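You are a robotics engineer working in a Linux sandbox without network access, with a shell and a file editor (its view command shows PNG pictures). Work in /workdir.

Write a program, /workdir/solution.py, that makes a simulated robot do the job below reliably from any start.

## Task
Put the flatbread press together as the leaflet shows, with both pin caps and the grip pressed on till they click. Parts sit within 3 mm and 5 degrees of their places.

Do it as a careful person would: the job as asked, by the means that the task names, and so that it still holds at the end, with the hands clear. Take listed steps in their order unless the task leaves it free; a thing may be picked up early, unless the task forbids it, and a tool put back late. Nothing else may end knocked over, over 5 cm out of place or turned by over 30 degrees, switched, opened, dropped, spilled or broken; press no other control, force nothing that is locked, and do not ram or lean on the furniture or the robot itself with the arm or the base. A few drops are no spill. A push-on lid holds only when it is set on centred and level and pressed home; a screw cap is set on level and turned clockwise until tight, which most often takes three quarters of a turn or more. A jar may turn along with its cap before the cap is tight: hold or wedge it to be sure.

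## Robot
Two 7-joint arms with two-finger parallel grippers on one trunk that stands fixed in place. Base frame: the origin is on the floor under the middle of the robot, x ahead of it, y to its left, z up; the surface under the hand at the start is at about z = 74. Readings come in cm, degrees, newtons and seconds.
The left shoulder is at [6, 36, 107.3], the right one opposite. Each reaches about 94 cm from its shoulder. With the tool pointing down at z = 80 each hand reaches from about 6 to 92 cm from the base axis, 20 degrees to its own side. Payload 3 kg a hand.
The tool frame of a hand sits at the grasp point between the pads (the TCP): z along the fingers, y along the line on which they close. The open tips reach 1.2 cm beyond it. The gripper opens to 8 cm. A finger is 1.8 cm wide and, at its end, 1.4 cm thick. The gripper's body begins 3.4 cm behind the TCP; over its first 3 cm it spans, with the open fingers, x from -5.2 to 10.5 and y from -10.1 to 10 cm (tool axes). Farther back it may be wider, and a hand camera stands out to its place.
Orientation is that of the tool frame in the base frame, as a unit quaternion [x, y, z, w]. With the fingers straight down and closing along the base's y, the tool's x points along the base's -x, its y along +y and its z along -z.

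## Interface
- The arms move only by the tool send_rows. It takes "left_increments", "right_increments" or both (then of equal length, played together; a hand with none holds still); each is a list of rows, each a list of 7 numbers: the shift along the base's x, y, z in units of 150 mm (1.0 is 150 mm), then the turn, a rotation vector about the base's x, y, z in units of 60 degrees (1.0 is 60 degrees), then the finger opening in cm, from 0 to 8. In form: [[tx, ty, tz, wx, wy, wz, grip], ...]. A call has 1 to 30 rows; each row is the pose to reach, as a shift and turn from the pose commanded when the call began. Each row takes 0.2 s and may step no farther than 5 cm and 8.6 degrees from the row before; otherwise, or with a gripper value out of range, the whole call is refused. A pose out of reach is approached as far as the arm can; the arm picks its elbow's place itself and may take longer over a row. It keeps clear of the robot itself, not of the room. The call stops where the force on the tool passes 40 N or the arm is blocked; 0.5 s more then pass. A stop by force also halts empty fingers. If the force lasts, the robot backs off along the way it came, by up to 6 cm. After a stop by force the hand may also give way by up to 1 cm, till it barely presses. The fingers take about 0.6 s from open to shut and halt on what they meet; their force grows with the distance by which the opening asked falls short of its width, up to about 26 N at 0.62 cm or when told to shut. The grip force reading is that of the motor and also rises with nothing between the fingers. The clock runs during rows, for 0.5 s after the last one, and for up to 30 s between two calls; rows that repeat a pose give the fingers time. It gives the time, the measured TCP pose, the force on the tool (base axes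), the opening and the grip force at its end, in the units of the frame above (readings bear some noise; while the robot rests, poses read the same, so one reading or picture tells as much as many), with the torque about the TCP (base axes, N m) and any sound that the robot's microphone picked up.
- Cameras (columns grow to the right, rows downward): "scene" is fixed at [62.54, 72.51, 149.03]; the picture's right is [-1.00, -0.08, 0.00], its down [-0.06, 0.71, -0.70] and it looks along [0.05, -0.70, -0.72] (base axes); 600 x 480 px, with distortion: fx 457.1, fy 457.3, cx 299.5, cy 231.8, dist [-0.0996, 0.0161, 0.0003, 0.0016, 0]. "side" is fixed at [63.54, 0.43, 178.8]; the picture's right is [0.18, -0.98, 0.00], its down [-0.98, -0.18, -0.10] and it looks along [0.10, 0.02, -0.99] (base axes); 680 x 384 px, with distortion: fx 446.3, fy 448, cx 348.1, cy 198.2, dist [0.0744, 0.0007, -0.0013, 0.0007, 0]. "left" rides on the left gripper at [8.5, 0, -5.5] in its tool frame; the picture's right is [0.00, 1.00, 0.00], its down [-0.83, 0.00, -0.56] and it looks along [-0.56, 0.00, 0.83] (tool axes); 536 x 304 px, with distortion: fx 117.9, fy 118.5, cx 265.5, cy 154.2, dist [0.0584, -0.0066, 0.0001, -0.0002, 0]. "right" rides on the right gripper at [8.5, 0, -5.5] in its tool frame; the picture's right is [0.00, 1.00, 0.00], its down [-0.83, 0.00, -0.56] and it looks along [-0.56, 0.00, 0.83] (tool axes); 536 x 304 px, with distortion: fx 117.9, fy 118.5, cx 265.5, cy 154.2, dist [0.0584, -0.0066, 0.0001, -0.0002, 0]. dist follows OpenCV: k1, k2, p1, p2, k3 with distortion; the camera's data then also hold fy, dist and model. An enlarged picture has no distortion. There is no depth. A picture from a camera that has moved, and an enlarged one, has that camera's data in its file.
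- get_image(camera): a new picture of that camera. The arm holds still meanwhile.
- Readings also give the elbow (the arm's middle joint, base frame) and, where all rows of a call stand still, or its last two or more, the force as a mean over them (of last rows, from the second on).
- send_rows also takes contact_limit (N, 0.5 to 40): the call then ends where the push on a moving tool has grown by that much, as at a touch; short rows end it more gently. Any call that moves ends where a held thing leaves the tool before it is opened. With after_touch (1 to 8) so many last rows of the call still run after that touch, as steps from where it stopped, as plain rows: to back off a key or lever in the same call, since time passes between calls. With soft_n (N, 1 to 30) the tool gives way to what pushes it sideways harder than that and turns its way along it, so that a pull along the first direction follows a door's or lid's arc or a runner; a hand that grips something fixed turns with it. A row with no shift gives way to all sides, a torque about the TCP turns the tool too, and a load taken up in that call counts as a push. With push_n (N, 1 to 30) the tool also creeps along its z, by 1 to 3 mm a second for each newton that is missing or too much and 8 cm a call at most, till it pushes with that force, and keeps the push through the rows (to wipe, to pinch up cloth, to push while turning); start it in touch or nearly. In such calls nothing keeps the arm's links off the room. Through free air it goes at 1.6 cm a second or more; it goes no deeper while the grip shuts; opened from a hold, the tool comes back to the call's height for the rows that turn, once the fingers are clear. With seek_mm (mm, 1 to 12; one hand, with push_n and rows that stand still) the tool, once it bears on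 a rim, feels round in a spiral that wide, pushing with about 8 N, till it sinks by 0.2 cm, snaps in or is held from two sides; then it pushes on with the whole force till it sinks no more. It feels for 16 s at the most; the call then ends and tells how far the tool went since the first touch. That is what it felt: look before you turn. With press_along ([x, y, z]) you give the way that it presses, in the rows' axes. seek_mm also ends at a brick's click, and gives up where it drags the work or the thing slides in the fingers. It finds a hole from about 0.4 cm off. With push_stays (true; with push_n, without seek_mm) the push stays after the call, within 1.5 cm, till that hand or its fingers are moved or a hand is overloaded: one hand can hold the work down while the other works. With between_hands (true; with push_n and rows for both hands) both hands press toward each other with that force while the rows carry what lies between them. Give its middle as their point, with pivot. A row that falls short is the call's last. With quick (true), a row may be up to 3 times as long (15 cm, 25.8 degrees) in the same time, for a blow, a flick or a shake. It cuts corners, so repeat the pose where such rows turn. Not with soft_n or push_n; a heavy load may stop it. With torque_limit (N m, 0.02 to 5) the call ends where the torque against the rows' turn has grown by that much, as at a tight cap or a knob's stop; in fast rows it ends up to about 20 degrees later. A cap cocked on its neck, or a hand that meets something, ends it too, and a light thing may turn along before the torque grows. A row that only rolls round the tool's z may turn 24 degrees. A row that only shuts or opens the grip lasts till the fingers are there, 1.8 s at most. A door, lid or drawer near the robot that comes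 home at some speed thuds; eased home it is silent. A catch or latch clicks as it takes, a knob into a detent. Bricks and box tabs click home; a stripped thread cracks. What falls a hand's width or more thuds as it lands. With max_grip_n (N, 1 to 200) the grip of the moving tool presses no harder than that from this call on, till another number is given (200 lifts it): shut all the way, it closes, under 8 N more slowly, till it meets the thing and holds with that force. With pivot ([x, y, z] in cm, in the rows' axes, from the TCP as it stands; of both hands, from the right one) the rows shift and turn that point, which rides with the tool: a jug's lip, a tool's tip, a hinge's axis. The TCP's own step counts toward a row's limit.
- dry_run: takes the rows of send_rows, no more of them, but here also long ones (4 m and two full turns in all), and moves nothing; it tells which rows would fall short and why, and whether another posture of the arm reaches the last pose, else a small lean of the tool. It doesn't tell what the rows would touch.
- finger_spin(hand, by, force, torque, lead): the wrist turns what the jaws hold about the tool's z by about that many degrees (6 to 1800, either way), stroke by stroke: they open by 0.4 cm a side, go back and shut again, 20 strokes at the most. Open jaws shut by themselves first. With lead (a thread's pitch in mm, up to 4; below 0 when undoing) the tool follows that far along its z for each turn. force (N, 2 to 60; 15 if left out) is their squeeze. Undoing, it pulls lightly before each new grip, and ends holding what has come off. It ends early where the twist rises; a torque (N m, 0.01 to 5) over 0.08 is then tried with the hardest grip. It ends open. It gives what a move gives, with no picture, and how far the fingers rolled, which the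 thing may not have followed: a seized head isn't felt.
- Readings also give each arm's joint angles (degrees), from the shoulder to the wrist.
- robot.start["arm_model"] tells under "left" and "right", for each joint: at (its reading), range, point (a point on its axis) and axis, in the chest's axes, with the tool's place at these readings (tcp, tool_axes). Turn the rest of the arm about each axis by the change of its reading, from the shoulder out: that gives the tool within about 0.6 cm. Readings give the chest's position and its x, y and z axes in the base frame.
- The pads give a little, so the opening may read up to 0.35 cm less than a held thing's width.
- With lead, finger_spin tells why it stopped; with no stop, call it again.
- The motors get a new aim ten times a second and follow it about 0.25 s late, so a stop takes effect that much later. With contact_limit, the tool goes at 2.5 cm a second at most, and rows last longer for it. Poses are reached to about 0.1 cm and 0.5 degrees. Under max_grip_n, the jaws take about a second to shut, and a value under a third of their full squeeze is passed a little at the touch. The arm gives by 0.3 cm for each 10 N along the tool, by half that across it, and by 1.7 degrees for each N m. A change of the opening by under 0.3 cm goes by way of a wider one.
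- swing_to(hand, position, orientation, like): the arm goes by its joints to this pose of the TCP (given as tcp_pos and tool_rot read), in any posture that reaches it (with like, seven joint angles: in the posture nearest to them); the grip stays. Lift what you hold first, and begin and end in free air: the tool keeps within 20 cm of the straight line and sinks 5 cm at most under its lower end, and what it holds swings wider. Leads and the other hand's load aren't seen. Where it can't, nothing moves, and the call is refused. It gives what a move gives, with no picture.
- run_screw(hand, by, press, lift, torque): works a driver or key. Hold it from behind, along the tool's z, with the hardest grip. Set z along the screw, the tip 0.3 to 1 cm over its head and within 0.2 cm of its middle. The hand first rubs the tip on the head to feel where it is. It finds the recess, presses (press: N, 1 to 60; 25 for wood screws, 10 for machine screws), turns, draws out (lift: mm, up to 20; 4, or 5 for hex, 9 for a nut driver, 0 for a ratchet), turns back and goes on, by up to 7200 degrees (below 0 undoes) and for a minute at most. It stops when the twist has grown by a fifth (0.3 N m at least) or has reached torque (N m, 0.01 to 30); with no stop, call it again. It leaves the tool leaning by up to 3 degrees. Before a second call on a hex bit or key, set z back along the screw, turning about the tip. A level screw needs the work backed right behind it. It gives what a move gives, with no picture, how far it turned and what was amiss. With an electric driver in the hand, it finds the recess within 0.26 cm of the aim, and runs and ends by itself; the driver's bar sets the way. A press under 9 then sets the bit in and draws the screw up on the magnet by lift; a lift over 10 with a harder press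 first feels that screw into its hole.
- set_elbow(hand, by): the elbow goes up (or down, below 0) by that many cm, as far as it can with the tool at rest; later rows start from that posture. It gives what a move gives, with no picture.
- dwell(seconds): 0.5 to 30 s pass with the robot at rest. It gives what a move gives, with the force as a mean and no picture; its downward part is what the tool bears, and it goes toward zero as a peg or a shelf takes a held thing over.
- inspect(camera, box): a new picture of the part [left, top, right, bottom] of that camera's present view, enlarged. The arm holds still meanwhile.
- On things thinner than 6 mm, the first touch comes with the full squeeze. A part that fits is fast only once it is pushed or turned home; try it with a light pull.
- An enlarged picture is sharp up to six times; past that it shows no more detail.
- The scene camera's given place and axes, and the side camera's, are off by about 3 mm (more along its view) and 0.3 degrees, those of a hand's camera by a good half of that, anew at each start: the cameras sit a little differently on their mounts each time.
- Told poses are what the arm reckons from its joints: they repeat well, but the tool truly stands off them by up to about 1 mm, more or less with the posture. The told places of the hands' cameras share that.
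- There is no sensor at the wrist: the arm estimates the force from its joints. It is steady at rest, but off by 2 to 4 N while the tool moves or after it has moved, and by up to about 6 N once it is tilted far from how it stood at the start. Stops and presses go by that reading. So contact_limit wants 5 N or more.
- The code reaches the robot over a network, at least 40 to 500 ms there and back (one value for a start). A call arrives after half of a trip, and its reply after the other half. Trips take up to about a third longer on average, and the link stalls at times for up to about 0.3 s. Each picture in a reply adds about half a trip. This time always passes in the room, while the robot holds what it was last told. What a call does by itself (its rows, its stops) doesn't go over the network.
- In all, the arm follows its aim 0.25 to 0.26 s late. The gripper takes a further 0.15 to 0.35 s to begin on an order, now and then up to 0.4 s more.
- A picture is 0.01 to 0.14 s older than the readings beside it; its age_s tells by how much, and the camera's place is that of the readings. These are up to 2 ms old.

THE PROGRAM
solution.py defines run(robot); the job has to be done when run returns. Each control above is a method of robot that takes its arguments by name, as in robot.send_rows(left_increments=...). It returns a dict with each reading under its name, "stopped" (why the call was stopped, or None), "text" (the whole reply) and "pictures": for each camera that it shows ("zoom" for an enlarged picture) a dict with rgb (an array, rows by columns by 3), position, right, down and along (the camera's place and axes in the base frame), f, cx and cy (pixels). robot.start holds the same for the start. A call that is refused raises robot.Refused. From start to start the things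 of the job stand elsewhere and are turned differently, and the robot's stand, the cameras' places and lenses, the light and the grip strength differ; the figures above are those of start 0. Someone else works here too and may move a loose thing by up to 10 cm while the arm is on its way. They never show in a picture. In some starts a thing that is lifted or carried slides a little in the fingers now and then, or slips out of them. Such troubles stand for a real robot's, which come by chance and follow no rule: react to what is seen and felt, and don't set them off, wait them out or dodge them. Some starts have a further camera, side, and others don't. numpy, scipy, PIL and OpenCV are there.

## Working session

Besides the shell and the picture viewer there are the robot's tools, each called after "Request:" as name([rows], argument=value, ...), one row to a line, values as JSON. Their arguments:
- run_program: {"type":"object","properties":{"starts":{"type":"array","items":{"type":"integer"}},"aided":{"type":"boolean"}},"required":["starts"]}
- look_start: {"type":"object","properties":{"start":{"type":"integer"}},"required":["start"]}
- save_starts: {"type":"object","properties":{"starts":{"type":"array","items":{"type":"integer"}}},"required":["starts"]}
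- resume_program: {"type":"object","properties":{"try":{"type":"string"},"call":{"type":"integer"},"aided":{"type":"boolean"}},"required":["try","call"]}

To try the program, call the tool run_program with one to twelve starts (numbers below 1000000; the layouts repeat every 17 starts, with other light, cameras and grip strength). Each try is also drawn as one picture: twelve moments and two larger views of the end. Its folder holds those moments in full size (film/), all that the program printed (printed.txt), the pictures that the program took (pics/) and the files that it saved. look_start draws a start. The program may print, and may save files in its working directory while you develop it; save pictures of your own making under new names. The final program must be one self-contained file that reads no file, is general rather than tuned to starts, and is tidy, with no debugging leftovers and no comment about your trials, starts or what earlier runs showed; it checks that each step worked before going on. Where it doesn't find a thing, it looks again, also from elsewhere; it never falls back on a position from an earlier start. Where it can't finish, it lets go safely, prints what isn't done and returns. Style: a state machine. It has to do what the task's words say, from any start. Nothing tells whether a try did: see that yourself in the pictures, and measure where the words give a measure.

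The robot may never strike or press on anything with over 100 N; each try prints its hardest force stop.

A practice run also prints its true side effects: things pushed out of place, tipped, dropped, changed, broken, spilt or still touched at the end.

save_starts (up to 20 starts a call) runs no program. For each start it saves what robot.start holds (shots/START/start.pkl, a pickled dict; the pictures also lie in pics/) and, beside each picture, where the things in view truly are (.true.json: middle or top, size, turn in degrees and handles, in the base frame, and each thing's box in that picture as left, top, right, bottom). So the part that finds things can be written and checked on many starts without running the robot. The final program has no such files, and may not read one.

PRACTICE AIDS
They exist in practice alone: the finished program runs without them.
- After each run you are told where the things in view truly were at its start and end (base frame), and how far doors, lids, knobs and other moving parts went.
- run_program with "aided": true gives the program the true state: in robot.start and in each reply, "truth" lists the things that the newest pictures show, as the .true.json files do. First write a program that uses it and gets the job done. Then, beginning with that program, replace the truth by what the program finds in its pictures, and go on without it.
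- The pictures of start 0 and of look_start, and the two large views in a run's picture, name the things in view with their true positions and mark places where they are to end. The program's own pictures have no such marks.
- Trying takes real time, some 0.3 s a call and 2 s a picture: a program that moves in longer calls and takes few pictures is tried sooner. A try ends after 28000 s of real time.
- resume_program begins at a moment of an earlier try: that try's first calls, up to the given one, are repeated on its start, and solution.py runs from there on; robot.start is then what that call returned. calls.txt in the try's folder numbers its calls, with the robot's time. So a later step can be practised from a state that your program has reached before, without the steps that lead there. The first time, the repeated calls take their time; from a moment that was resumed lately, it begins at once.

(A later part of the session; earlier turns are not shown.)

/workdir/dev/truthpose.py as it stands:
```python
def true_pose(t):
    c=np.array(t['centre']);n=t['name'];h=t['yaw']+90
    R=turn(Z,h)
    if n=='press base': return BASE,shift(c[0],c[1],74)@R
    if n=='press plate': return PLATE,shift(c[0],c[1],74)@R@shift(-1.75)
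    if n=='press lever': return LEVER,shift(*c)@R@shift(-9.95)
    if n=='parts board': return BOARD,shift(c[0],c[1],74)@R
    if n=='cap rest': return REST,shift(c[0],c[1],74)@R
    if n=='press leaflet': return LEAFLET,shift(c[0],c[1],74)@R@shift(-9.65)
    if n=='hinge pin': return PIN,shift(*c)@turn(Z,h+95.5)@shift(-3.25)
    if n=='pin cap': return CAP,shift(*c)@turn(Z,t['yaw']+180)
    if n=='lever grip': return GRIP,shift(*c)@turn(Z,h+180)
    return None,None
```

View /tmp/s180.png

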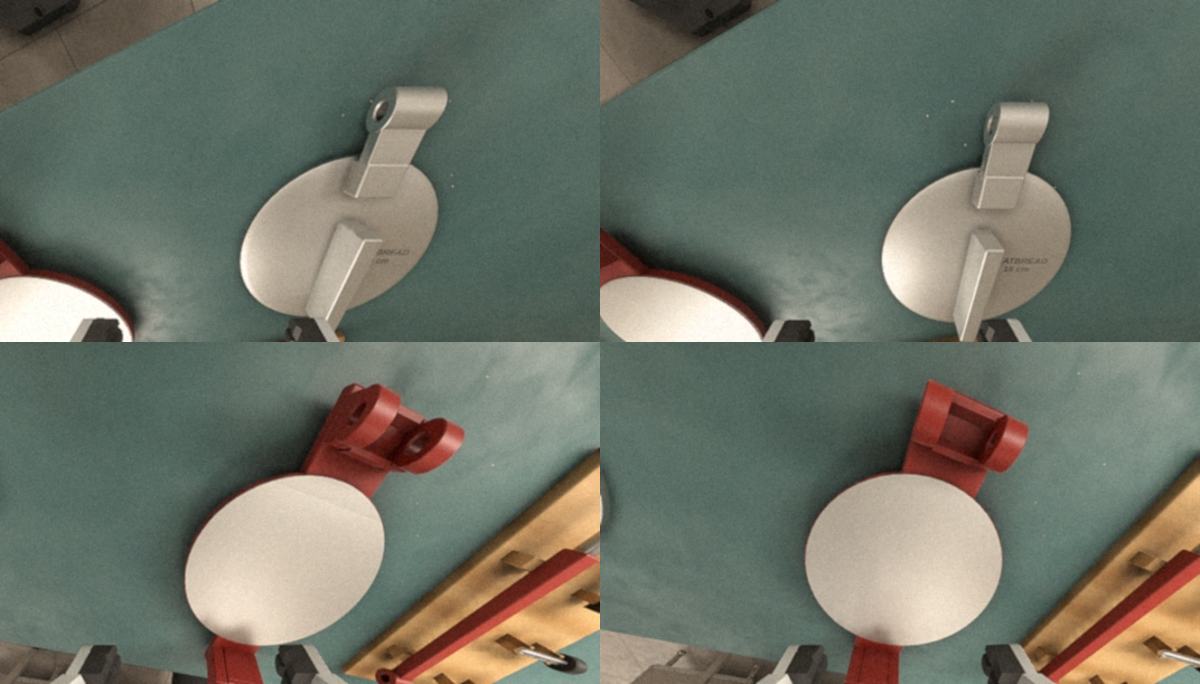

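```bash
cd /workdir && ls dev src 2>/dev/null | head -120; sed -n 1,60p dev/build.py
```

```text
dev:
base.py
brief.py
build.py
bundle.py
colstat.py
debug.py
drops.py
ed.py
exp2.py
exp3.py
fin.py
fing.py
fing2.py
layouts.pkl
layouts.py
lg.sh
load.py
mech.py
misses.py
mont.py
moved.py
ortho.py
ortho2.py
pk.py
refit.py
rp.py
show.py
slides.py
snap.py
stats.py
summ.py
t_cal.py
t_dims.py
t_find.py
t_load.py
t_load2.py
t_mc.py
t_meas.py
t_plan.py
t_rec.py
t_true.py
truthpose.py
wire.py

src:
_head.py
a_geom.py
b_models.py
c_vision.py
d_arm.py
e_plan.py
f_job.py
import glob,sys
parts=[open(f).read().rstrip('\n') for f in sorted(glob.glob('/workdir/src/*.py'))]
s='\n\n\n'.join(parts)+'\n'
if 'final' not in sys.argv:
    s+='_TRUTH_SRC=%r\n'%open('/workdir/dev/truthpose.py').read()+open('/workdir/dev/debug.py').read()
    for f in sys.argv[1:]: s+=('RESUME=%r\n'%('/workdir/'+f) if f.endswith('.pkl') else open(f).read())
open('/workdir/solution.py','w').write(s);compile(s,'solution.py','exec');print(len(s.split('\n')),'lines')
```

```bash
cd /workdir && sed -n 1,560p solution.py
```

```text
"""Assembles the flatbread press in the leaflet's order: plate, pin, cap, lever, pin, cap, grip.

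The things are modelled as boxes and rods. Their outlines are fitted to the pictures of the hand
cameras, and the same models serve to choose grasps and to keep the hands clear. The class Assembly
is the state machine that does the job. Lengths are in cm, angles in degrees, poses 4 x 4 matrices.
"""

import collections
import dataclasses
import functools
import itertools
import math

import cv2
import numpy as np
from scipy.spatial.transform import Rotation


# ---------------------------------------------------------------- geometry

X, Y, Z = np.eye(3)


def frame(origin=(0, 0, 0), axes=None):
    pose = np.eye(4)
    pose[:3, 3] = origin
    if axes is not None:
        pose[:3, :3] = axes
    return pose


def shift(x=0.0, y=0.0, z=0.0):
    return frame((x, y, z))


def turn(axis, degrees):
    return frame(axes=cv2.Rodrigues(np.asarray(axis, float) * math.radians(degrees))[0])


def inverse(pose):
    return frame(-pose[:3, :3].T @ pose[:3, 3], pose[:3, :3].T)


def apply(pose, points):
    return np.asarray(points, float) @ pose[:3, :3].T + pose[:3, 3]


def unit(vector):
    return vector / np.maximum(np.linalg.norm(vector, axis=-1, keepdims=True), 1e-12)


def along(origin, direction):
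    """The pose at origin whose x is the direction and whose y is level."""
    x = unit(np.asarray(direction, float))
    y = unit(np.cross(Z, x)) if abs(x[2]) < 0.999 else Y
    return frame(origin, np.column_stack([x, y, np.cross(x, y)]))


def heading(pose):
    return math.degrees(math.atan2(pose[1, 0], pose[0, 0]))


def difference(start, end):
    """The shift and the rotation vector (degrees, base axes) from one pose to another."""
    rotation = Rotation.from_matrix(end[:3, :3] @ start[:3, :3].T)
    return end[:3, 3] - start[:3, 3], rotation.as_rotvec(degrees=True)


def apart(start, end):
    """Distance and angle between two poses."""
    offset, rotation = difference(start, end)
    return np.linalg.norm(offset), np.linalg.norm(rotation)


def nudged(pose, offset, rotation=(0, 0, 0)):
    """The pose shifted, and turned about its own origin, in base axes."""
    return frame(pose[:3, 3] + offset, turn(rotation, 1)[:3, :3] @ pose[:3, :3])


class Solid:
    """A box, or a cylinder along its own x, with slightly rounded edges."""

    def __init__(self, pose, half, is_round, colour, bevel):
        self.pose, self.half = pose, np.asarray(half, float)
        self.is_round, self.colour, self.bevel = is_round, colour, bevel

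    def at(self, pose):
        return Solid(pose @ self.pose, self.half, self.is_round, self.colour, self.bevel)

    def outline(self, eye, spacing):
        """Points of the silhouette as seen from the eye, and their outward normals."""
        half = np.maximum(self.half - self.bevel, 1e-3)
        eye = apply(inverse(self.pose), eye)
        edges = self._round_edges if self.is_round else self._box_edges
        points, tangents = (np.concatenate(a) for a in zip(*edges(eye, half, spacing)))
        normals = unit(np.cross(tangents, points - eye))
        normals *= np.sign(np.sum(normals * points, axis=1))[:, None]
        return apply(self.pose, points + self.bevel * normals), normals @ self.pose[:3, :3].T

    @staticmethod
    def _line(middle, axis, half_length, spacing):
        count = int(2 * half_length / spacing + 0.5)
        steps = ((np.arange(count) + 0.5) / max(count, 1) * 2 - 1) * half_length
        return middle + np.outer(steps, axis), np.tile(axis, (count, 1))

    def _box_edges(self, eye, half, spacing):
        yield np.zeros((0, 3)), np.zeros((0, 3))
        for i, a, b in itertools.product(range(3), (-1, 1), (-1, 1)):
            j, k = (i + 1) % 3, (i + 2) % 3
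            if (a * eye[j] > half[j]) != (b * eye[k] > half[k]):
                middle = np.zeros(3)
                middle[j], middle[k] = a * half[j], b * half[k]
                yield self._line(middle, np.eye(3)[i], half[i], spacing)

    def _round_edges(self, eye, half, spacing):
        length, radius = half[:2]
        angles = np.linspace(0, 2 * np.pi, int(2 * np.pi * self.half[1] / spacing) + 4)[:-1]
        radial = np.outer(np.cos(angles), Y) + np.outer(np.sin(angles), Z)
        for end in (-1, 1):
            rim = radial[(radial @ eye > radius) != (end * eye[0] > length)]
            yield rim * radius + end * length * X, np.cross(X, rim)
        away = math.hypot(eye[1], eye[2])
        for side in (-1, 1) if away > radius else ():
            angle = math.atan2(eye[2], eye[1]) + side * math.acos(radius / away)
            middle = radius * (math.cos(angle) * Y + math.sin(angle) * Z)
            yield self._line(middle, X, length, spacing)

    def skin(self, spacing):
        """Points spread over the surface."""
        counts = np.ceil(2 * self.half / spacing).astype(int) + (2 if self.is_round else 1)
        grid = np.stack(np.meshgrid(*(np.linspace(-1, 1, n) for n in counts)), -1).reshape(-1, 3)
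        grid = grid[np.abs(grid).max(axis=1) > 0.999]
        if self.is_round:
            grid[:, 1:] = unit(grid[:, 1:]) * np.abs(grid[:, 1:]).max(axis=1, keepdims=True)
        return apply(self.pose, grid * self.half)

    def distance(self, points):
        """Signed distance of the points from the surface."""
        local = np.abs((points - self.pose[:3, 3]) @ self.pose[:3, :3])
        if self.is_round:
            local = np.stack([local[..., 0], np.hypot(local[..., 1], local[..., 2])], -1)
        over = local - self.half[:local.shape[-1]]
        return np.linalg.norm(np.maximum(over, 0), axis=-1) + np.minimum(over.max(axis=-1), 0)

    def hit(self, eye, rays):
        """How far along each unit ray it is met; infinite for a miss."""
        eye = apply(inverse(self.pose), eye)
        rays = rays @ self.pose[:3, :3] + 1e-12
        slabs = 1 if self.is_round else 3
        middle = -eye[:slabs] / rays[:, :slabs]
        reach = self.half[:slabs] / np.abs(rays[:, :slabs])
        near, far = (middle - reach).max(axis=1), (middle + reach).min(axis=1)
        if self.is_round:
            square = np.sum(rays[:, 1:] ** 2, axis=1)
            middle = -(rays[:, 1:] @ eye[1:]) / square
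            reach = middle ** 2 - (eye[1:] @ eye[1:] - self.half[1] ** 2) / square
            reach = np.sign(reach) * np.sqrt(np.abs(reach))
            near, far = np.maximum(near, middle - reach), np.minimum(far, middle + reach)
        return np.where((near < far) & (near > 0), near, np.inf)


def block(xs, ys, zs, colour="", bevel=0.08):
    spans = np.array([xs, ys, zs], float)
    return Solid(frame(spans.mean(axis=1)), np.ptp(spans, axis=1) / 2, False, colour, bevel)


def rod(start, end, radius, colour="", bevel=0.06):
    start, end = np.array(start, float), np.array(end, float)
    half = (np.linalg.norm(end - start) / 2, radius, radius)
    return Solid(along((start + end) / 2, end - start), half, True, colour, bevel)


def placed(solids, pose):
    return [solid.at(pose) for solid in solids]


def ray_depths(solids, eye, points):
    """For each solid, how far from the eye it is met on the way toward each point."""
    rays = unit(points - eye)
    return np.array([solid.hit(eye, rays) for solid in solids])


# ---------------------------------------------------------------- the things and the hand

TABLE = 73.9
FAR_FORK, NEAR_FORK = shift(10.4, 0, 3.6), shift(-10.4, 0, 6.6)
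DOWN = turn(Y, 180)


@dataclasses.dataclass(eq=False)
class Kind:
    """What a thing looks like and how it is handled. A push-on part goes on along its x."""

    name: str
    solids: list
    height: float                # of its origin over the table, as it may lie about
    key: tuple = (0, 0, 0)       # a point on the first solid, by which it is sought
    girth: float = 0.4           # how far that solid's colour reaches round the key
    turns: float = 180           # how far either way it may be turned from the base's x
    width: float = 0.0           # the opening that the fingers read when they hold it
    holds: tuple = ()            # the points by which it may be taken
    depths: tuple = (0.0,)       # how far beyond the TCP such a point may lie
    sides: tuple = (-1, 1)       # toward which of its ends the camera may be as it is fitted
    lookouts: tuple = ((0, 0, 6),)  # from where, off its place, the camera sees past it to the press
    stroke: float = 0.0          # how far it slides on; nothing for a hinged part
    seam: float = 0.0            # where the dark line near a sleeve's closed end is


def fork(pose):
    x, z = pose[0, 3], pose[2, 3]
    return [block((x - 1.1, x + 1.1), (-2.55, 2.55), (1.8, z - 0.6), "red"),
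            *(rod((x, s * 1.35, z), (x, s * 2.55, z), 1.1, "red") for s in (-1, 1))]


def cradle(x, y, half_x, half_y, top):
    return block((x - half_x, x + half_x), (y - half_y, y + half_y), (0.8, top))


BASE = Kind("base", [
    rod((0, 0, 1.8), (0, 0, 2), 7.9, "grey", 0.03), rod((0, 0, 0.9), (0, 0, 1.8), 8, "red"),
    block((-12, 12), (-2.5, 2.5), (0.9, 1.8), "red", 0.12), *fork(FAR_FORK), *fork(NEAR_FORK),
], height=0, key=(0, 0, 2), girth=6)
BOARD = Kind("parts board", [
    block((-12.75, 12.75), (-10.5, 10.5), (0, 0.8), "wood"),
    *(cradle(x, 7.5, 0.5, 1.6, 2.9) for x in (-7, 5)),
    *(cradle(x, -2.5, 0.4, 1.2, 2.4) for x in (4.8, 10.2)),
    *(cradle(x, y, 0.6, 0.4, 2.9) for x in (-9.25, -1.75) for y in (-6.3, -1.5)),
], height=0, key=(2, 2, 0.8), girth=0, turns=90)
REST = Kind("cap rest", [
    block((-2.2, 2.2), (-6.5, 6.5), (0, 0.8), "wood"),
    *(cradle(0, y, 1.2, 0.75, 1.95) for y in (-3.5, 3.5)),
], height=0, key=(0, 0, 0.8), girth=0.8)
LEAFLET = Kind("leaflet", [
    block((0, 0.3), (-21, 21), zs, colour).at(turn(Y, 32)) for zs, colour in (((0.3, 10), "paper"), ((10, 32), ""))
], height=0, key=(0.6, 0, 1), girth=0, turns=50)
PLATE = Kind("plate", [
    rod((0, 0, 0), (0, 0, 0.6), 7.97, "grey", 0.1), rod((10.4, -1.28, 1.6), (10.4, 1.28, 1.6), 1.1, "grey"),
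    block((5.5, 9.8), (-1.28, 1.28), (1.2, 2.3), "grey"), block((-6.6, 3.35), (-0.7, 0.7), (0.5, 4), "grey"),
], height=0, key=(0, 0, 0.6), girth=6, width=1.39, holds=((0.6, 0, 2.7),), sides=(1,), lookouts=((-4, 14, 2),))
LEVER = Kind("lever", [
    block((0.6, 16.55), (-0.77, 0.77), (-0.6, 0.6), "red", 0.12), rod((0, -1.3, 0), (0, 1.3, 0), 1.1, "red"),
    rod((16.55, 0, 0), (20.6, 0, 0), 0.5, "steel"), rod((20.6, 0, 0), (21, 0, 0), 0.3, "steel", 0.15),
], height=2.4, key=(8.5, 0, 0), width=1.58, holds=((8, 0, 0), (4.5, 0, 0), (11.5, 0, 0), (14, 0, 0)),
    depths=(0.7, 0.9), sides=(-1,), lookouts=((0, 12, 1),))
TOPPLED_LEVER = dataclasses.replace(LEVER, solids=placed(LEVER.solids, turn(X, 90)), height=1.1, width=1.18,
                                    holds=((12, 0, 0), (14, 0, 0), (8.5, 0, 0), (5, 0, 0)), depths=(0.5, 0.7, 0.9))
PIN = Kind("pin", [
    rod((-0.87, 0, 0), (0.75, 0, 0), 1, "black", 0.1), rod((0.75, 0, 0), (7.05, 0, 0), 0.38, "steel"),
    rod((7.05, 0, 0), (7.45, 0, 0), 0.2, "steel", 0.1),
], height=2.4, width=1.86, holds=((0, 0, 0),), depths=(0.2, 0.45, 0.65, 0.85), stroke=6.5)
CAP = Kind("cap", [
    rod((-1, 0, 0), (1, 0, 0), 0.99, "yellow"),
], height=2.2, width=1.88, holds=((-0.2, 0, 0), (0.4, 0, 0), (-0.4, 0, 0)), depths=(0.95,), sides=(-1,),
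    stroke=1.5, seam=-0.5)
GRIP = Kind("grip", [
    rod((-3.57, 0, 0), (3.6, 0, 0), 1.18, "black", 0.1), rod((-3.85, 0, 0), (-3.3, 0, 0), 1, "black", 0.15),
], height=2.4, width=2.3, holds=((0, 0, 0), (0.8, 0, 0)), depths=(0.2, 0.5, 0.8), stroke=4.5, seam=-1.15,
    lookouts=((-8, 8, 8), (-8, -8, 8)))

Step = collections.namedtuple("Step", "name kind home")
PIN_HOME, CAP_HOME = turn(Z, 90) @ shift(-3.45), turn(Z, -90) @ shift(-3.6)
GRIP_HOME = shift(20.15) @ turn(Z, 180)
STEPS = (
    Step("plate", PLATE, shift(z=2)),
    Step("plate's pin", PIN, FAR_FORK @ PIN_HOME),
    Step("plate's pin cap", CAP, FAR_FORK @ CAP_HOME),
    Step("lever", LEVER, NEAR_FORK),
    Step("lever's pin", PIN, NEAR_FORK @ PIN_HOME),
    Step("lever's pin cap", CAP, NEAR_FORK @ CAP_HOME),
    Step("grip", GRIP, NEAR_FORK @ GRIP_HOME),
)


@dataclasses.dataclass(eq=False)
class Thing:
    kind: Kind
    pose: np.ndarray


def solids_of(things):
    return [solid.at(thing.pose) for thing in things for solid in thing.kind.solids]


@functools.lru_cache(maxsize=None)
def hand_solids(opening):
    """The two fingers, each in two pieces, and then the rest of a hand, in its tool frame."""
    half = opening / 2
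    tips = [block((-0.9, 0.9), (s * half, s * (half + 1.4)), (-0.6, 1.2), "black") for s in (-1, 1)]
    shanks = [block((-0.9, 0.9), (-0.55, 0.55), (-3.2, 0)).at(shift(0, s * (half + 1.2), -0.4) @ turn(X, s * 20))
              for s in (-1, 1)]
    return [*tips, *shanks,
            block((-2, 2), (-10.1, 10.1), (-6.5, -3.4)), block((-2.8, 2.8), (-10.1, 10.1), (-11, -6.5)),
            block((-5.2, -2), (-1.5, 1.5), (-8, -4.4)), rod((9, 0, -6.8), (3, 0, -9.2), 0.9),
            block((-1.2, 1.2), (-1.2, 1.2), (-1.2, 1.2)).at(shift(9.25, 0, -6.5) @ turn(Y, -34)),
            rod((0, 0, -10.6), (0, 0, -26), 4.6)]


OPEN_PADS = [solid for s in (-1, 1) for solid in (
    block((0.85, 0.9), (s * 4.25, s * 4.92), (-0.5, 0.97), "black", 0.01),
    block((-0.9, 0.85), (s * 3.9, s * 4.8), (-0.9, 0.85)))]
MOUNT = shift(8.5, 0, -5.49) @ turn(Y, -34.216) @ turn(Z, 90)


# ---------------------------------------------------------------- pictures

def shades(rgb):
    """Redness, yellowness and log brightness of white-balanced pixels."""
    r, g, b = np.moveaxis(rgb, -1, 0)
    return np.array([(r - g) / (r + g + 20), (g - b) / (g + b + 20), np.log((r + g + b) / 3 + 10)])


def ramp(value, zero, one):
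    return np.clip((value - zero) / (one - zero), 0, 1)


def off_table(shade):
    """How unlike the teal table top a shade is."""
    return ramp(shade[0], -0.07, -0.025)


def colour_likeness(colour, shade):
    red, yellow, light = shade
    if colour == "red":
        return ramp(red - yellow, 0.04, 0.14)
    if colour == "yellow":
        return ramp(yellow, 0.16, 0.36)
    if colour == "black":
        return ramp(np.hypot(red, yellow), 0.2, 0.1) * ramp(light, 5.45, 5.1)
    return ramp(np.hypot(red, yellow), 0.36, 0.24)


def edge_likeness(colour, inside, outside):
    """How much a step between two shades looks like the border of a thing of that colour."""
    red, yellow, light = inside - outside
    if colour == "red":
        step = ramp(red, 0.04, 0.18)
    elif colour == "yellow":
        step = np.maximum(ramp(yellow, 0.05, 0.18), ramp(light, 0.45, 0.8))
    elif colour == "wood":
        step = ramp(red + yellow, 0.02, 0.12)
    elif colour == "black":
        step = np.maximum(ramp(np.hypot(red, yellow), 0.03, 0.12), ramp(-light, 0.1, 0.5))
    else:
        step = np.maximum(ramp(np.hypot(red, yellow), 0.02, 0.09), 0.8 * ramp(np.abs(light), 0.04, 0.3))
    return step * colour_likeness(colour, inside)


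class Picture:
    """A white-balanced picture, dimmed if overexposed, its camera, and what is known to stand in its way."""

    def __init__(self, data, pose=None, gains=(1, 1, 1), screens=()):
        self.rgb = cv2.GaussianBlur(data["rgb"] * np.float32(gains), (0, 0), 0.7)
        self.rgb /= max(1.0, np.median(self.rgb[::8, ::8]) / 212)
        self.pose = self.told_pose(data) if pose is None else pose
        self.focal = np.array([data["f"], data.get("fy", data["f"])])
        self.centre = np.array([data["cx"], data["cy"]])
        self.lens = data.get("dist", (0, 0))
        self.size = np.array(self.rgb.shape[1::-1])
        self.screens = list(screens)
        self.shades = shades(self.rgb)

    @property
    def eye(self):
        return self.pose[:3, 3]

    @staticmethod
    def told_pose(data):
        axes = np.column_stack([data["right"], data["down"], data["along"]])
        return frame(data["position"], Rotation.from_matrix(axes).as_matrix())

    def project(self, points):
        local = (np.asarray(points, float) - self.eye) @ self.pose[:3, :3]
        flat = local[..., :2] / np.maximum(local[..., 2:], 1e-3)
        square = np.minimum(np.sum(flat ** 2, axis=-1, keepdims=True), 6.0)
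        return flat * (1 + self.lens[0] * square + self.lens[1] * square ** 2) * self.focal + self.centre

    def contains(self, pixels, margin=3):
        return np.all((pixels > margin) & (pixels < self.size - 1 - margin), axis=-1)

    def shows(self, points, others=()):
        """Which of the points lie in the picture with nothing known in front of them."""
        shown = self.contains(self.project(points))
        for screen in (*self.screens, *others):
            shown &= screen.hit(self.eye, unit(points - self.eye)) > np.linalg.norm(points - self.eye, axis=1)
        return shown

    def shade_at(self, points):
        pixels = np.clip(self.project(points) + 0.5, 0, self.size - 1).astype(int)
        return self.shades[:, pixels[..., 1], pixels[..., 0]]

    def sample(self, pixels):
        flat = np.float32(pixels).reshape(len(pixels), -1, 2)
        rgb = cv2.remap(self.rgb, flat, None, cv2.INTER_LINEAR, borderMode=cv2.BORDER_REPLICATE)
        return rgb.reshape(*pixels.shape[:-1], 3)


def silhouette(solids, others, eye, spacing, margin):
    """The outline of the solids where it is in view, with their colour inside it and another outside.

    Gives points, outward normals and colours. The margin is an angle as seen from the eye.
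    """
    outlines = [solid.outline(eye, spacing) for solid in solids if solid.colour]
    everything = sorted(solids, key=lambda solid: not solid.colour) + list(others)
    palette = np.array([solid.colour for solid in everything])
    points, normals = (np.concatenate(a) for a in zip(*outlines))
    owner = np.repeat(np.arange(len(outlines)), [len(outline[0]) for outline in outlines])
    depth = np.linalg.norm(points - eye, axis=1)
    front = ray_depths(everything, eye, points)
    front[owner, np.arange(len(owner))] = np.inf
    keep = front.min(axis=0) > depth - 0.02
    for side in (-1, 1):
        beside = ray_depths(everything, eye, points + side * (margin * depth + 0.06)[:, None] * normals)
        nearest, colour = beside.min(axis=0), palette[beside.argmin(axis=0)]
        alike = colour == palette[owner]
        keep &= np.isinf(nearest) | (alike if side < 0 else ~alike & (colour != "") & (nearest > depth - 0.3))
    return points[keep], normals[keep], palette[owner[keep]]


class Contour:
    """The outline of some solids in a picture, and the edges found across it."""

    def __init__(self, picture, solids, others, reach, spacing):
        points, normals, colours = silhouette(solids, [*others, *picture.screens], picture.eye,
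                                              spacing, 2.5 / picture.focal[0])
        keep = picture.contains(picture.project(points), 5)
        self.points, self.normals = points[keep], normals[keep]
        self.pixels = picture.project(self.points)
        self.scale, self.across = np.zeros(0), np.zeros((0, 2))
        self.offsets = self.weights = np.zeros((0, 1))
        if keep.any():
            self._search(picture, colours[keep], reach)

    def _search(self, picture, colours, reach):
        tangents = unit(np.cross(self.normals, self.points - picture.eye))
        tangents = unit(picture.project(self.points + 0.01 * tangents) - self.pixels)
        across = tangents[:, ::-1] * (1, -1)
        moved = picture.project(self.points + 0.01 * self.normals) - self.pixels
        scale = np.sum(moved * across, axis=1) / 0.01
        self.across, self.scale = across * np.sign(scale)[:, None], np.abs(scale)
        span = int(np.clip(reach * np.median(self.scale), 4, 80))
        steps = np.arange(-span - 3, span + 4)
        lines = self.pixels[:, None] + steps[:, None] * self.across[:, None]
        rgb = np.mean([picture.sample(lines + k * tangents[:, None]) for k in (-1.5, 0, 1.5)], axis=0)
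        slope = np.linalg.norm(rgb[:, 3:-1] - rgb[:, 1:-3], axis=2)
        before, here, after = slope[:, :-2], slope[:, 1:-1], slope[:, 2:]
        peaks = (here > before) & (here >= after) & (here > 5)
        fine = 0.5 * (after - before) / np.maximum(2 * here - before - after, 1e-6)
        self.offsets = (steps[3:-3] + np.clip(fine, -0.5, 0.5)) / self.scale[:, None]
        inside, outside = (rgb[:, :-6] + rgb[:, 1:-5]) / 2, (rgb[:, 6:] + rgb[:, 5:-1]) / 2
        sharp = ramp(here / (np.linalg.norm(outside - inside, axis=2) + 1), 0.2, 0.45)
        self.weights = peaks * sharp
        for colour in set(colours):
            rows = colours == colour
            self.weights[rows] *= edge_likeness(colour, shades(inside[rows]), shades(outside[rows]))

    def match(self, expected, width):
        """For each point, the offset of the edge near the expected one, and the trust in it."""
        width = np.maximum(width, 1.0 / self.scale)[:, None]
        near = self.weights * np.exp(-0.5 * ((self.offsets - expected[:, None]) / width) ** 2)
        sharp = near ** 2
        return np.sum(sharp * self.offsets, axis=1) / (sharp.sum(axis=1) + 1e-9), near.max(axis=1)


Fit = collections.namedtuple("Fit", "pose quality seen weakest", defaults=(None, 0.0, 0.0, 0.0))
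COMPASS = np.array([(math.cos(a), math.sin(a)) for a in np.radians(range(0, 360, 15))])


def best_fit(fits):
    return max(fits, key=lambda fit: fit.quality)


def fit_pose(pictures, solids, guess, spread, others=(), reach=0.8, spacing=0.25):
    """Moves the solids from the guessed pose till their outline lies on the pictures' edges.

    spread tells how far the guess may be off: cm along, then degrees about, its own axes.
    The quality is the share of the outline that found an edge, weakest that share on its
    worst side, and seen the number of its points in view.
    """
    spread = np.maximum(np.r_[spread[:3], np.radians(spread[3:])], 1e-5)
    to_own = np.kron(np.eye(2), guess[:3, :3].T)
    stiffness = to_own.T @ np.diag(spread ** -2.0) @ to_own
    pose, total, trust = guess, np.zeros(6), np.zeros(0)
    for width in np.geomspace(reach / 2, 0.03, 5):
        contours = [Contour(p, placed(solids, pose), others, 2.5 * width, spacing) for p in pictures]
        slopes = [np.hstack([c.normals, np.cross(c.points - pose[:3, 3], c.normals)]) for c in contours]
        stacked = np.vstack(slopes)
        if len(stacked) < 6:
            return Fit(guess)
        noise = 1.0 / np.concatenate([c.scale for c in contours]) + width
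        step = np.zeros(6)
        for _ in range(5):
            matches = [c.match(s @ step, width) for c, s in zip(contours, slopes)]
            offsets, trust = (np.concatenate(a) for a in zip(*matches))
            weighted = stacked.T * trust / noise ** 2
            step = np.linalg.solve(weighted @ stacked + stiffness, weighted @ offsets - stiffness @ total)
        total += step
        pose = nudged(pose, step[:3], np.degrees(step[3:]))
    found = ramp(trust, 0.02, 0.3)
    sides = COMPASS @ np.vstack([c.across for c in contours]).T > 0.7
    return Fit(pose, found.mean(), len(found), np.min((sides @ found + 1.6) / (sides.sum(axis=1) + 2)))


def table_grid(step, z):
    xs, ys = np.arange(52, 108, step), np.arange(-52, 62, step)
    return np.stack(np.meshgrid(xs, ys, [z]), axis=-1).reshape(-1, 3)


def unexplained(picture, kind, points, known):
    """Which of the points are neither in line with a known solid of the kind's colour nor on a drawing."""
    free = np.ones(len(points), bool)
    for solid in known:
        if solid.colour == kind.solids[0].colour:
            free &= np.isinf(solid.hit(picture.eye, unit(points - picture.eye)))
        elif solid.colour == "paper":
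            free &= solid.distance(points) > 2.5
    return free


def likely_poses(picture, kind, posture, count, known=()):
    """Slides the thing's outline from above over the table; gives the poses that suit best."""
    solids, key = placed(kind.solids, posture), apply(posture, kind.key)
    size = solids[0].half.max()
    step = np.clip(size / 12, 0.3, 1.0)
    points, normals, colours = silhouette(solids, (), key + 300 * Z, 0.5 + size / 8, 0.0005)
    seeds = table_grid(step, TABLE + kind.height + key[2])
    seeds = seeds[picture.contains(picture.project(seeds))]
    middle = np.median(picture.shade_at(seeds[:, None] + kind.girth * COMPASS[::3] @ (X, Y)), axis=2, keepdims=True)
    ring = picture.shade_at(seeds[:, None] + 1.7 * size * COMPASS[::2] @ (X, Y))
    stands_out = np.mean(edge_likeness(solids[0].colour, middle, ring) * off_table(middle), axis=1) > 0.4
    seeds = seeds[stands_out & (picture.shows(seeds) | (size > 10)) & unexplained(picture, kind, seeds, known)]
    if not len(seeds):
        return []
    yaws = np.arange(-kind.turns, kind.turns, np.clip(25 / np.abs(points - key).max(), 3, 15))
    sides = np.argmax(normals[:, :2] @ COMPASS[::6].T, axis=1)
    scores = np.zeros((len(yaws), len(seeds)))
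    for score, yaw in zip(scores, yaws):
        inside, outside = (picture.shade_at(seeds[:, None] + apply(turn(Z, yaw), points - key + by * normals))
                           for by in (-0.9 * step, 0.2 + step))
        edges = off_table(inside)
        for colour in set(colours):
            own = colours == colour
            edges[:, own] *= edge_likeness(colour, inside[..., own], outside[..., own])
        score += np.exp(np.mean([np.log(edges[:, sides == side].mean(axis=1) + 0.05) for side in set(sides)], axis=0))
    poses, enough = [], max(0.25, 0.6 * scores.max())
    while len(poses) < count and scores.max() > enough:
        i, j = np.unravel_index(scores.argmax(), scores.shape)
        poses.append(frame(seeds[j]) @ turn(Z, yaws[i]) @ frame(-key) @ posture)
        alike = np.abs((yaws - yaws[i] + 180) % 360 - 180) < 40
        scores[np.ix_(alike, np.linalg.norm(seeds - seeds[j], axis=1) < 1 + size)] = 0
    return poses


def coloured_share(picture, kind, pose, others):
    """How much of a thing in that pose has the colour that it should have in the picture."""
    solids, shares = placed(kind.solids, pose), []
    for solid in solids[:2]:
        points = apply(solid.pose, np.array(list(itertools.product((-0.45, 0, 0.45), repeat=3))) * solid.half)
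        foremost = ray_depths(solids, picture.eye, points).argmin(axis=0)
        uncovered = np.array([solids[i].colour == solid.colour for i in foremost])
        shade = picture.shade_at(points[uncovered & picture.shows(points, others)])
```

```bash
cd /workdir && sed -n 930,1060p solution.py; sed -n 1130,1196p solution.py; sed -n 1330,1528p solution.py
```

```text
        self.arm = self.left
        self.base = Thing(BASE, frame())
        self.part = self.plan = self.way = None
        self.fitted, self.loose, self.shunned = [], [], []
        self.calibrated, self.idle_forces = set(), {}
        self.troubles = self.misses = self.relays = 0
        self.lost_track = True

    def run(self, state):
        while state:
            try:
                state = state()
            except (Trouble, self.robot.Refused) as trouble:
                print(f"Trouble: {trouble}.")
                self.troubles += 1
                self.lost_track |= isinstance(trouble, Lost)
                if state == self.give_up:
                    return
                state = self.recover if self.troubles < MOST_TROUBLES else self.give_up

    # ------------------------------------------------------------ what is known

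    @property
    def step(self):
        return STEPS[len(self.fitted)]

    def fitted_part(self, kind):
        return [part for part in self.fitted if part.kind is kind][-1]

    def home(self):
        if self.step.kind is GRIP:
            return self.fitted_part(LEVER).pose @ GRIP_HOME
        return self.base.pose @ self.step.home

    def others(self, *left_out):
        """The solids of all known things but the part in work and those left out."""
        things = (self.base, *self.fitted, *self.loose)
        return solids_of(thing for thing in things if thing not in (None, self.part, *left_out))

    def move_press(self, pose):
        """Takes the base to stand in that pose; the fitted parts go along with it."""
        change = pose @ inverse(self.base.pose)
        self.base.pose = pose
        for part in self.fitted:
            part.pose = change @ part.pose

    def other_arm(self, arm):
        return self.right if arm is self.left else self.left

    def shortfall(self):
        """How far the part is short of its place along its way there; infinite if it is off that way."""
        kind, offset = self.part.kind, inverse(self.home()) @ self.part.pose
        if kind.stroke:
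            lined_up = math.hypot(*offset[1:3, 3]) < 0.5 and offset[0, 0] > 0.97 and offset[0, 3] < 0.6
            return -offset[0, 3] if lined_up else math.inf
        hinge = kind.solids[1].pose
        distance, angle = apart(hinge, offset @ hinge)
        return 0.0 if kind is self.step.kind and distance < 0.45 and angle < 4 else math.inf

    def off_middle(self, pose):
        """How far to the left of the base's middle line a pose is."""
        return (inverse(self.base.pose) @ pose)[1, 3]

    def plan_part(self, part, doubt=0.0):
        """How to take a part so as to fit it, or else so as to lay it down for a better grasp.

        A part that was only seen from afar may lie higher than it seemed, by the doubt.
        """
        def plan_for(uses):
            return plan_taking(self.arms, Thing(kind, raised(part.pose, doubt)), self.others(), uses, self.shunned)

        self.part, kind, home = part, part.kind, self.home()
        if kind is TOPPLED_LEVER:
            plan = plan_for(offering_ways)
        else:
            plan = plan_for(lambda _, grasp: fitting_ways(kind, grasp, home))
        if plan and (plan.cost < AWKWARD or self.relays):
            return plan
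        spots = self.relay_spots()
        relay = plan_for(lambda _, grasp: laying_ways(kind, grasp, spots))
        return relay._replace(cost=relay.cost + AWKWARD) if relay else plan

    def relay_spots(self):
        near = self.part.pose[:3, 3] if self.part.kind is PLATE else (60, 0, TABLE)
        return free_spots(self.part.kind, self.home(), self.others(), near)

    # ------------------------------------------------------------ moving and measuring

    def travel(self, arm, goal):
        """Goes up, across and down to the goal."""
        obstacles = self.others() + self.other_arm(arm).solids()
        if self.part and not self.arm.load:
            obstacles += solids_of([self.part])
        height = transit_height(arm, goal, obstacles)
        for pose in [raised(end, max(height - end[2, 3], 0)) for end in (arm.aim, goal)] + [goal]:
            if max(apart(arm.aim, pose)) > 0.5:
                arm.move(pose)

    def send_away(self, arm):
        if apart(arm.aim, arm.park)[0] > 2:
            self.travel(arm, arm.park)

    def draw_back(self, arm):
        """Lets go of anything between the fingers and backs out along them."""
        if arm.gap > 0.5:
            arm.set_fingers(min(8.0, max(arm.opening, arm.gap + FINGER_ROOM * (arm.opening == 0))))
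        if arm.aim[2, 3] < HOVER - 1:
            arm.move(hovering(arm.aim), 2.0)

    def two_views(self, hover, solids):
        """Pictures of the solids from beside the hovering pose and from the pose itself."""
        arm = self.arm
        across = unit(hover[:3, 1] * (1, 1, 0))
        across *= 7 if across @ (arm.shoulder - hover[:3, 3]) > 0 else -7
        pictures = []
        for pose in (frame(across) @ hover, hover):
            self.travel(arm, pose)
            if arm.opening < 8:
                arm.set_fingers(8.0)
            pictures.append(arm.look(around(solids, 2.5)))
        return pictures

    def search(self, pictures, kind):
        """Seeks a thing that is not yet known, and a part on the base if it is nowhere else."""
        fit = seek(pictures, kind, self.others(), self.others())
        if fit.quality < GOOD_FIT and kind.holds and not kind.stroke:
            fit = seek(pictures, kind, self.others(), self.others(self.base))
        return fit

    def fit_part(self, pictures, kind, guess):
        """Fits a part as resting the way it commonly does, unless it clearly leans otherwise."""
        part = self.fitted_part(kind)
        home, hinge = self.base.pose @ STEPS[self.fitted.index(part)].home, frame(kind.solids[1].pose[:3, 3])
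        fit = fit_pose(pictures, placed(kind.solids, inverse(hinge)), home @ hinge, (0, 0.05, 0, 0, 0, 1.5),
                       self.others(part), spacing=0.15)
        part.pose = fit.pose @ inverse(hinge) if fit.quality > 0.45 else home

    def look_past_load(self, points):
        """A picture in which the held part is measured and then counted as standing in the way."""
        arm = self.arm
        load = placed(solids_of([arm.load]), arm.pose)
        picture = arm.look(np.vstack([points, around(load[-2:], 0.8)]), self.other_arm(arm).solids())
        self.measure_load(picture)
        picture.screens += placed(solids_of([arm.load]), arm.pose)
        return picture

    def look_at_load(self):
        """Measures the held part; tells whether it was found."""
        arm = self.arm
        return self.measure_load(arm.look(around(placed(solids_of([arm.load]), arm.pose), 1.5)))

    def aim_anew(self):
        """Sets the chosen way of fitting the part by the latest measurements."""
        ways = fitting_ways(self.part.kind, inverse(self.arm.load.pose), self.home())
        chosen = self.way.poses[-1]
        self.way = easiest(self.arm, (Way(sum(apart(chosen, way.poses[-1])), way.poses) for way in ways))
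        if not self.way.poses or apart(chosen, self.way.poses[-1])[1] > 6:
            raise Trouble(f"the {self.part.kind.name} has shifted in the fingers")

    def way_left(self):
        """How far the held part has still to slide to its place."""
        return -(inverse(self.home()) @ self.arm.aim @ self.arm.load.pose)[0, 3]

    def pull_off(self):
        """Draws the held part back along its axis, lightly; tells whether it came."""
        arm = self.arm
        start, gone = arm.aim, self.part.kind.stroke - self.way_left()
        if arm.move(frame(-(gone + 0.7) * self.home()[:3, 0]) @ start, 0.2, touch=8):
            return True
        if apart(start, arm.pose)[0] > 0.7:
            raise Trouble(f"the {self.part.kind.name} sticks")
        arm.move(start)
        return False

    def heard_click(self):
        return any("snap" in sound or "click" in sound for arm in self.arms for sound in arm.sounds)

    # ------------------------------------------------------------ states

    def survey(self):
        """Looks over the table, from further places if need be, till the base and a part are seen."""
        free = [arm for arm in self.arms if not arm.load]
        if self.arm.load:
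            self.send_away(self.arm)
        for places in SURVEY_PLACES:
            near, far = [], []
            for arm in sorted(free, key=lambda a: a.sign * (a.aim[1, 3] - places[a is self.right][1])):
                x, y = places[arm is self.right]
                for aside in (-5 * arm.sign, 5 * arm.sign):
                    self.travel(arm, upright(x, y + aside, TABLE + 30) @ turn(Y, 10))
                    if arm.opening < 8:
                        arm.set_fingers(8.0)
                    if arm not in self.calibrated and arm.calibrate():
                        self.calibrated.add(arm)
                    near.append(arm.look([(52, y - 24, TABLE), (52, y + 24, TABLE), (98, y, TABLE + 3)]))
                far.append(arm.look([(85, -35, TABLE), (85, 45, TABLE), (115, 0, TABLE + 10)]))
            if self.calibrated.issuperset(free) and self.recognise(near, far):
                self.lost_track = False
            self.measure_hinged(views, LEVER)
        self.aim_anew()
        self.travel(arm, raised(self.way.poses[0], 4))
        return self.brace if kind is CAP else self.line_up

    def lay_down(self):
        """Lays the part on the table, to take it again in a better way."""
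        arm, kind = self.arm, self.part.kind
        way = easiest(arm, laying_ways(kind, inverse(arm.load.pose), self.relay_spots()), kind.width, self.others())
        tool = way.poses[0] if way.poses else self.plan.tool
        self.travel(arm, raised(tool, 3))
        arm.move(raised(tool, -0.05), 0.3, touch=7)
        self.part.pose = arm.pose @ arm.load.pose
        self.draw_back(arm)
        self.relays += 1
        self.plan = self.plan_part(self.part, 0.2)
        if self.relays > 3 or not self.plan:
            raise Lost(f"no grasp was found in which the {kind.name} can be fitted")
        return self.approach

    def brace(self):
        """Pushes the pin home with the other hand's shut fingers, which stay against its head."""
        helper, pin = self.other_arm(self.arm), self.fitted_part(PIN)
        home = self.base.pose @ STEPS[len(self.fitted) - 1].home
        hand = [solid for pose in (self.arm.aim, *self.way.poses) for solid in self.arm.solids(pose)]
        way = easiest(helper, bracing_ways(home), 0.0, self.others(pin) + placed(PIN.solids, home) + hand)
        if not way.poses:
            raise Trouble("the head of the pin is out of reach")
        start, end = way.poses
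        self.travel(helper, raised(start, 7))
        helper.set_fingers(0.0)
        if not helper.move(start, 0.5, touch=8):
            raise Trouble("the hand met something on its way down behind the pin")
        self.idle_forces[helper] = helper.force
        helper.move(frame(0.35 * home[:3, 0]) @ end, 0.25, touch=9)
        if (end[:3, 3] - helper.pose[:3, 3]) @ home[:3, 0] > 0.3:
            raise Trouble("the pin does not go home")
        pin.pose = home
        return self.line_up

    def line_up(self):
        """Measures the held part and its place in one picture and sets the one before the other."""
        arm, kind = self.arm, self.part.kind
        if self.misses == len(SIDESTEPS):
            raise Trouble(f"the {kind.name} does not go into its place")
        arm.move(raised(self.way.poses[0], 2.0 if kind.stroke else 0.0), 1.5)
        joint = kind.solids[-1 if kind.stroke else 1]
        for _ in range(4):
            picture = self.look_past_load(around([joint.at(self.home())], 3))
            self.measure_press([picture], 0.15)
            self.aim_anew()
            aside = (inverse(self.home()) @ arm.pose @ arm.load.pose @ joint.pose)[1, 3]
            distance, angle = apart(arm.pose, self.way.poses[0])
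            close = distance < 0.25 and angle < 1
            if kind.stroke or (close and abs(aside) < 0.04):
                break
            arm.move(frame(-aside * self.home()[:3, 1]) @ arm.aim if close else self.way.poses[0])
        return self.slide_on if kind.stroke else self.seat

    def seat(self):
        """Lowers the plate or the lever, swaying a little where its hinge enters the fork."""
        arm, across, down = self.arm, self.home()[:3, 1], self.way.poses[-1]
        sways = SIDESTEPS[self.misses][1] / 2 + 0.12 * np.sin(np.arange(17) * np.pi / 4)
        entry = [frame(sway * across - (0.25 + 0.04 * i) * Z) @ arm.aim for i, sway in enumerate(sways)]
        if arm.follow(entry, contact_limit=10):
            arm.move(raised(down, -0.2), 0.25, touch=6)
        if arm.pose[2, 3] < down[2, 3] + 0.5:
            return self.release
        self.misses += 1
        arm.move(raised(arm.aim, OVER_FORK + 1), 1.0)
        return self.carry

    def slide_on(self):
        """Slides a pin into its bore, or a cap or the grip onto its end."""
        arm, home, (start, *_, end) = self.arm, self.home(), self.way.poses
        for each in self.arms:
            each.sounds.clear()
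        arm.move(frame(home[:3, 1:3] @ SIDESTEPS[self.misses]) @ start, 1.0)
        self.idle_forces[arm] = arm.force
        arm.move(end, 0.25, touch=9)
        if apart(arm.pose, end)[0] < 0.6:
            return self.release if self.part.kind is PIN else self.press
        through_hinge = self.part.kind is PIN and self.way_left() < 2.9
        if through_hinge or not self.pull_off():
            return self.release
        self.misses += 1
        return self.line_up

    def press(self):
        """Presses a cap or the grip on till it clicks; at a cap both hands push alike."""
        axis = self.home()[:3, 0]
        ways = {self.arm: axis}
        if self.part.kind is CAP:
            ways[self.other_arm(self.arm)] = -axis
        for _ in range(30):
            pushes = {arm: (self.idle_forces[arm] - arm.force) @ way for arm, way in ways.items()}
            if self.heard_click():
                return self.release
            if max(pushes.values()) > 28 or apart(self.arm.pose, self.way.poses[-1])[0] > 0.8:
                break
            arm = min(pushes, key=pushes.get)
            arm.move(frame(0.08 * ways[arm]) @ arm.aim)
        for arm, way in ways.items():
            arm.move(frame(-0.015 * pushes[arm] * way) @ arm.aim)
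        if not self.pull_off():
            return self.release
        raise Trouble(f"the {self.part.kind.name} did not click on")

    def release(self):
        """Gets both hands off the part. One that has not clicked is then looked at."""
        self.part.pose = self.arm.pose @ self.arm.load.pose
        self.draw_back(self.other_arm(self.arm))
        self.draw_back(self.arm)
        self.send_away(self.other_arm(self.arm))
        return self.accept if self.part.kind.seam and self.heard_click() else self.check

    def check(self):
        """Looks whether the part sits in its place."""
        kind = self.part.kind
        pictures = self.two_views(self.arm.aim, solids_of([self.part]) + placed(kind.solids, self.home() @ shift(3)))
        self.measure_part(pictures)
        for picture in pictures:
            picture.screens += solids_of([self.part])
        self.measure_press(pictures)
        if self.shortfall() > (3.5 if kind is PIN else 0.6):
            raise Trouble(f"the {kind.name} does not sit in its place")
        return self.accept

    def accept(self):
        """Counts the step as done."""
        print(f"The {self.step.name} is in place.")
        self.loose = [thing for thing in self.loose if thing is not self.part]
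        self.fitted.append(self.part)
        self.part, self.shunned = None, []
        self.troubles = self.relays = 0
        return self.choose

    def true_up(self):
        """Looks at the whole press, and pinches plate and lever into line while they lie askew."""
        pinch = self.base.pose @ shift(1.5, 0, 6.1)
        ways = [Way(0.0, [pinch @ turn(Y, lean) @ turn(Z, spin) @ DOWN]) for lean in (0, -10) for spin in (0, 180)]
        options = {arm: easiest(arm, ways, LEVER.width, solids_of(self.loose)) for arm in self.arms}
        arm = self.arm = min(options, key=lambda each: options[each].cost)
        self.send_away(self.other_arm(arm))
        miss = 0.0
        for pinches, tool in enumerate(options[arm].poses * 6):
            pictures = self.two_views(raised(tool, 10), solids_of([self.base]))
            self.measure_press(pictures)
            for kind in (PLATE, LEVER):
                self.measure_hinged(pictures, kind)
            plate, lever = self.fitted_part(PLATE).pose, self.fitted_part(LEVER).pose
            if all(abs(self.off_middle(pose)) < 0.13 + 0.025 * pinches for pose in (plate, lever @ GRIP_HOME)):
                return self.finish
            if pinches:
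                miss += 0.8 * self.off_middle(lever @ shift(12))
            arm.set_fingers(LEVER.width + 2 * FINGER_ROOM)
            if arm.move(frame(-(self.off_middle(tool) + miss) * self.base.pose[:3, 1]) @ tool, 0.5, touch=8):
                arm.set_fingers(0.0)
            self.draw_back(arm)
        return self.give_up

    def finish(self):
        """Gets the hands clear of the finished press."""
        for arm in self.arms:
            self.send_away(arm)
        print("The press is put together.")

    def recover(self):
        """Gets the hands clear after a trouble and takes the step up again."""
        arm = self.arm
        arm.follow([arm.aim])
        self.draw_back(self.other_arm(arm))
        if not arm.load:
            self.draw_back(arm)
            return self.survey if self.lost_track else self.choose
        self.part.pose = arm.pose @ arm.load.pose
        if self.shortfall() < self.part.kind.stroke:
            return self.release
        arm.move(raised(arm.aim, max(HOVER - arm.aim[2, 3], 0)))
        if self.misses == len(SIDESTEPS):
            return self.lay_down
        return self.survey if self.lost_track else self.carry

    def give_up(self):
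        """Says what is not done, sets down what is held and gets the hands clear."""
        undone = [step.name for step in STEPS[len(self.fitted):]] or ["setting plate and lever in line"]
        print(f"Not done: {', '.join(undone)}.")
        self.draw_back(self.other_arm(self.arm))
        if self.arm.load and self.shortfall() >= self.part.kind.stroke:
            self.travel(self.arm, raised(self.plan.tool, 3))
            self.arm.move(self.plan.tool, 0.3, touch=7)
        self.draw_back(self.arm)
        for arm in self.arms:
            self.send_away(arm)


def run(robot):
    assembly = Assembly(robot)
    assembly.run(assembly.survey)
```

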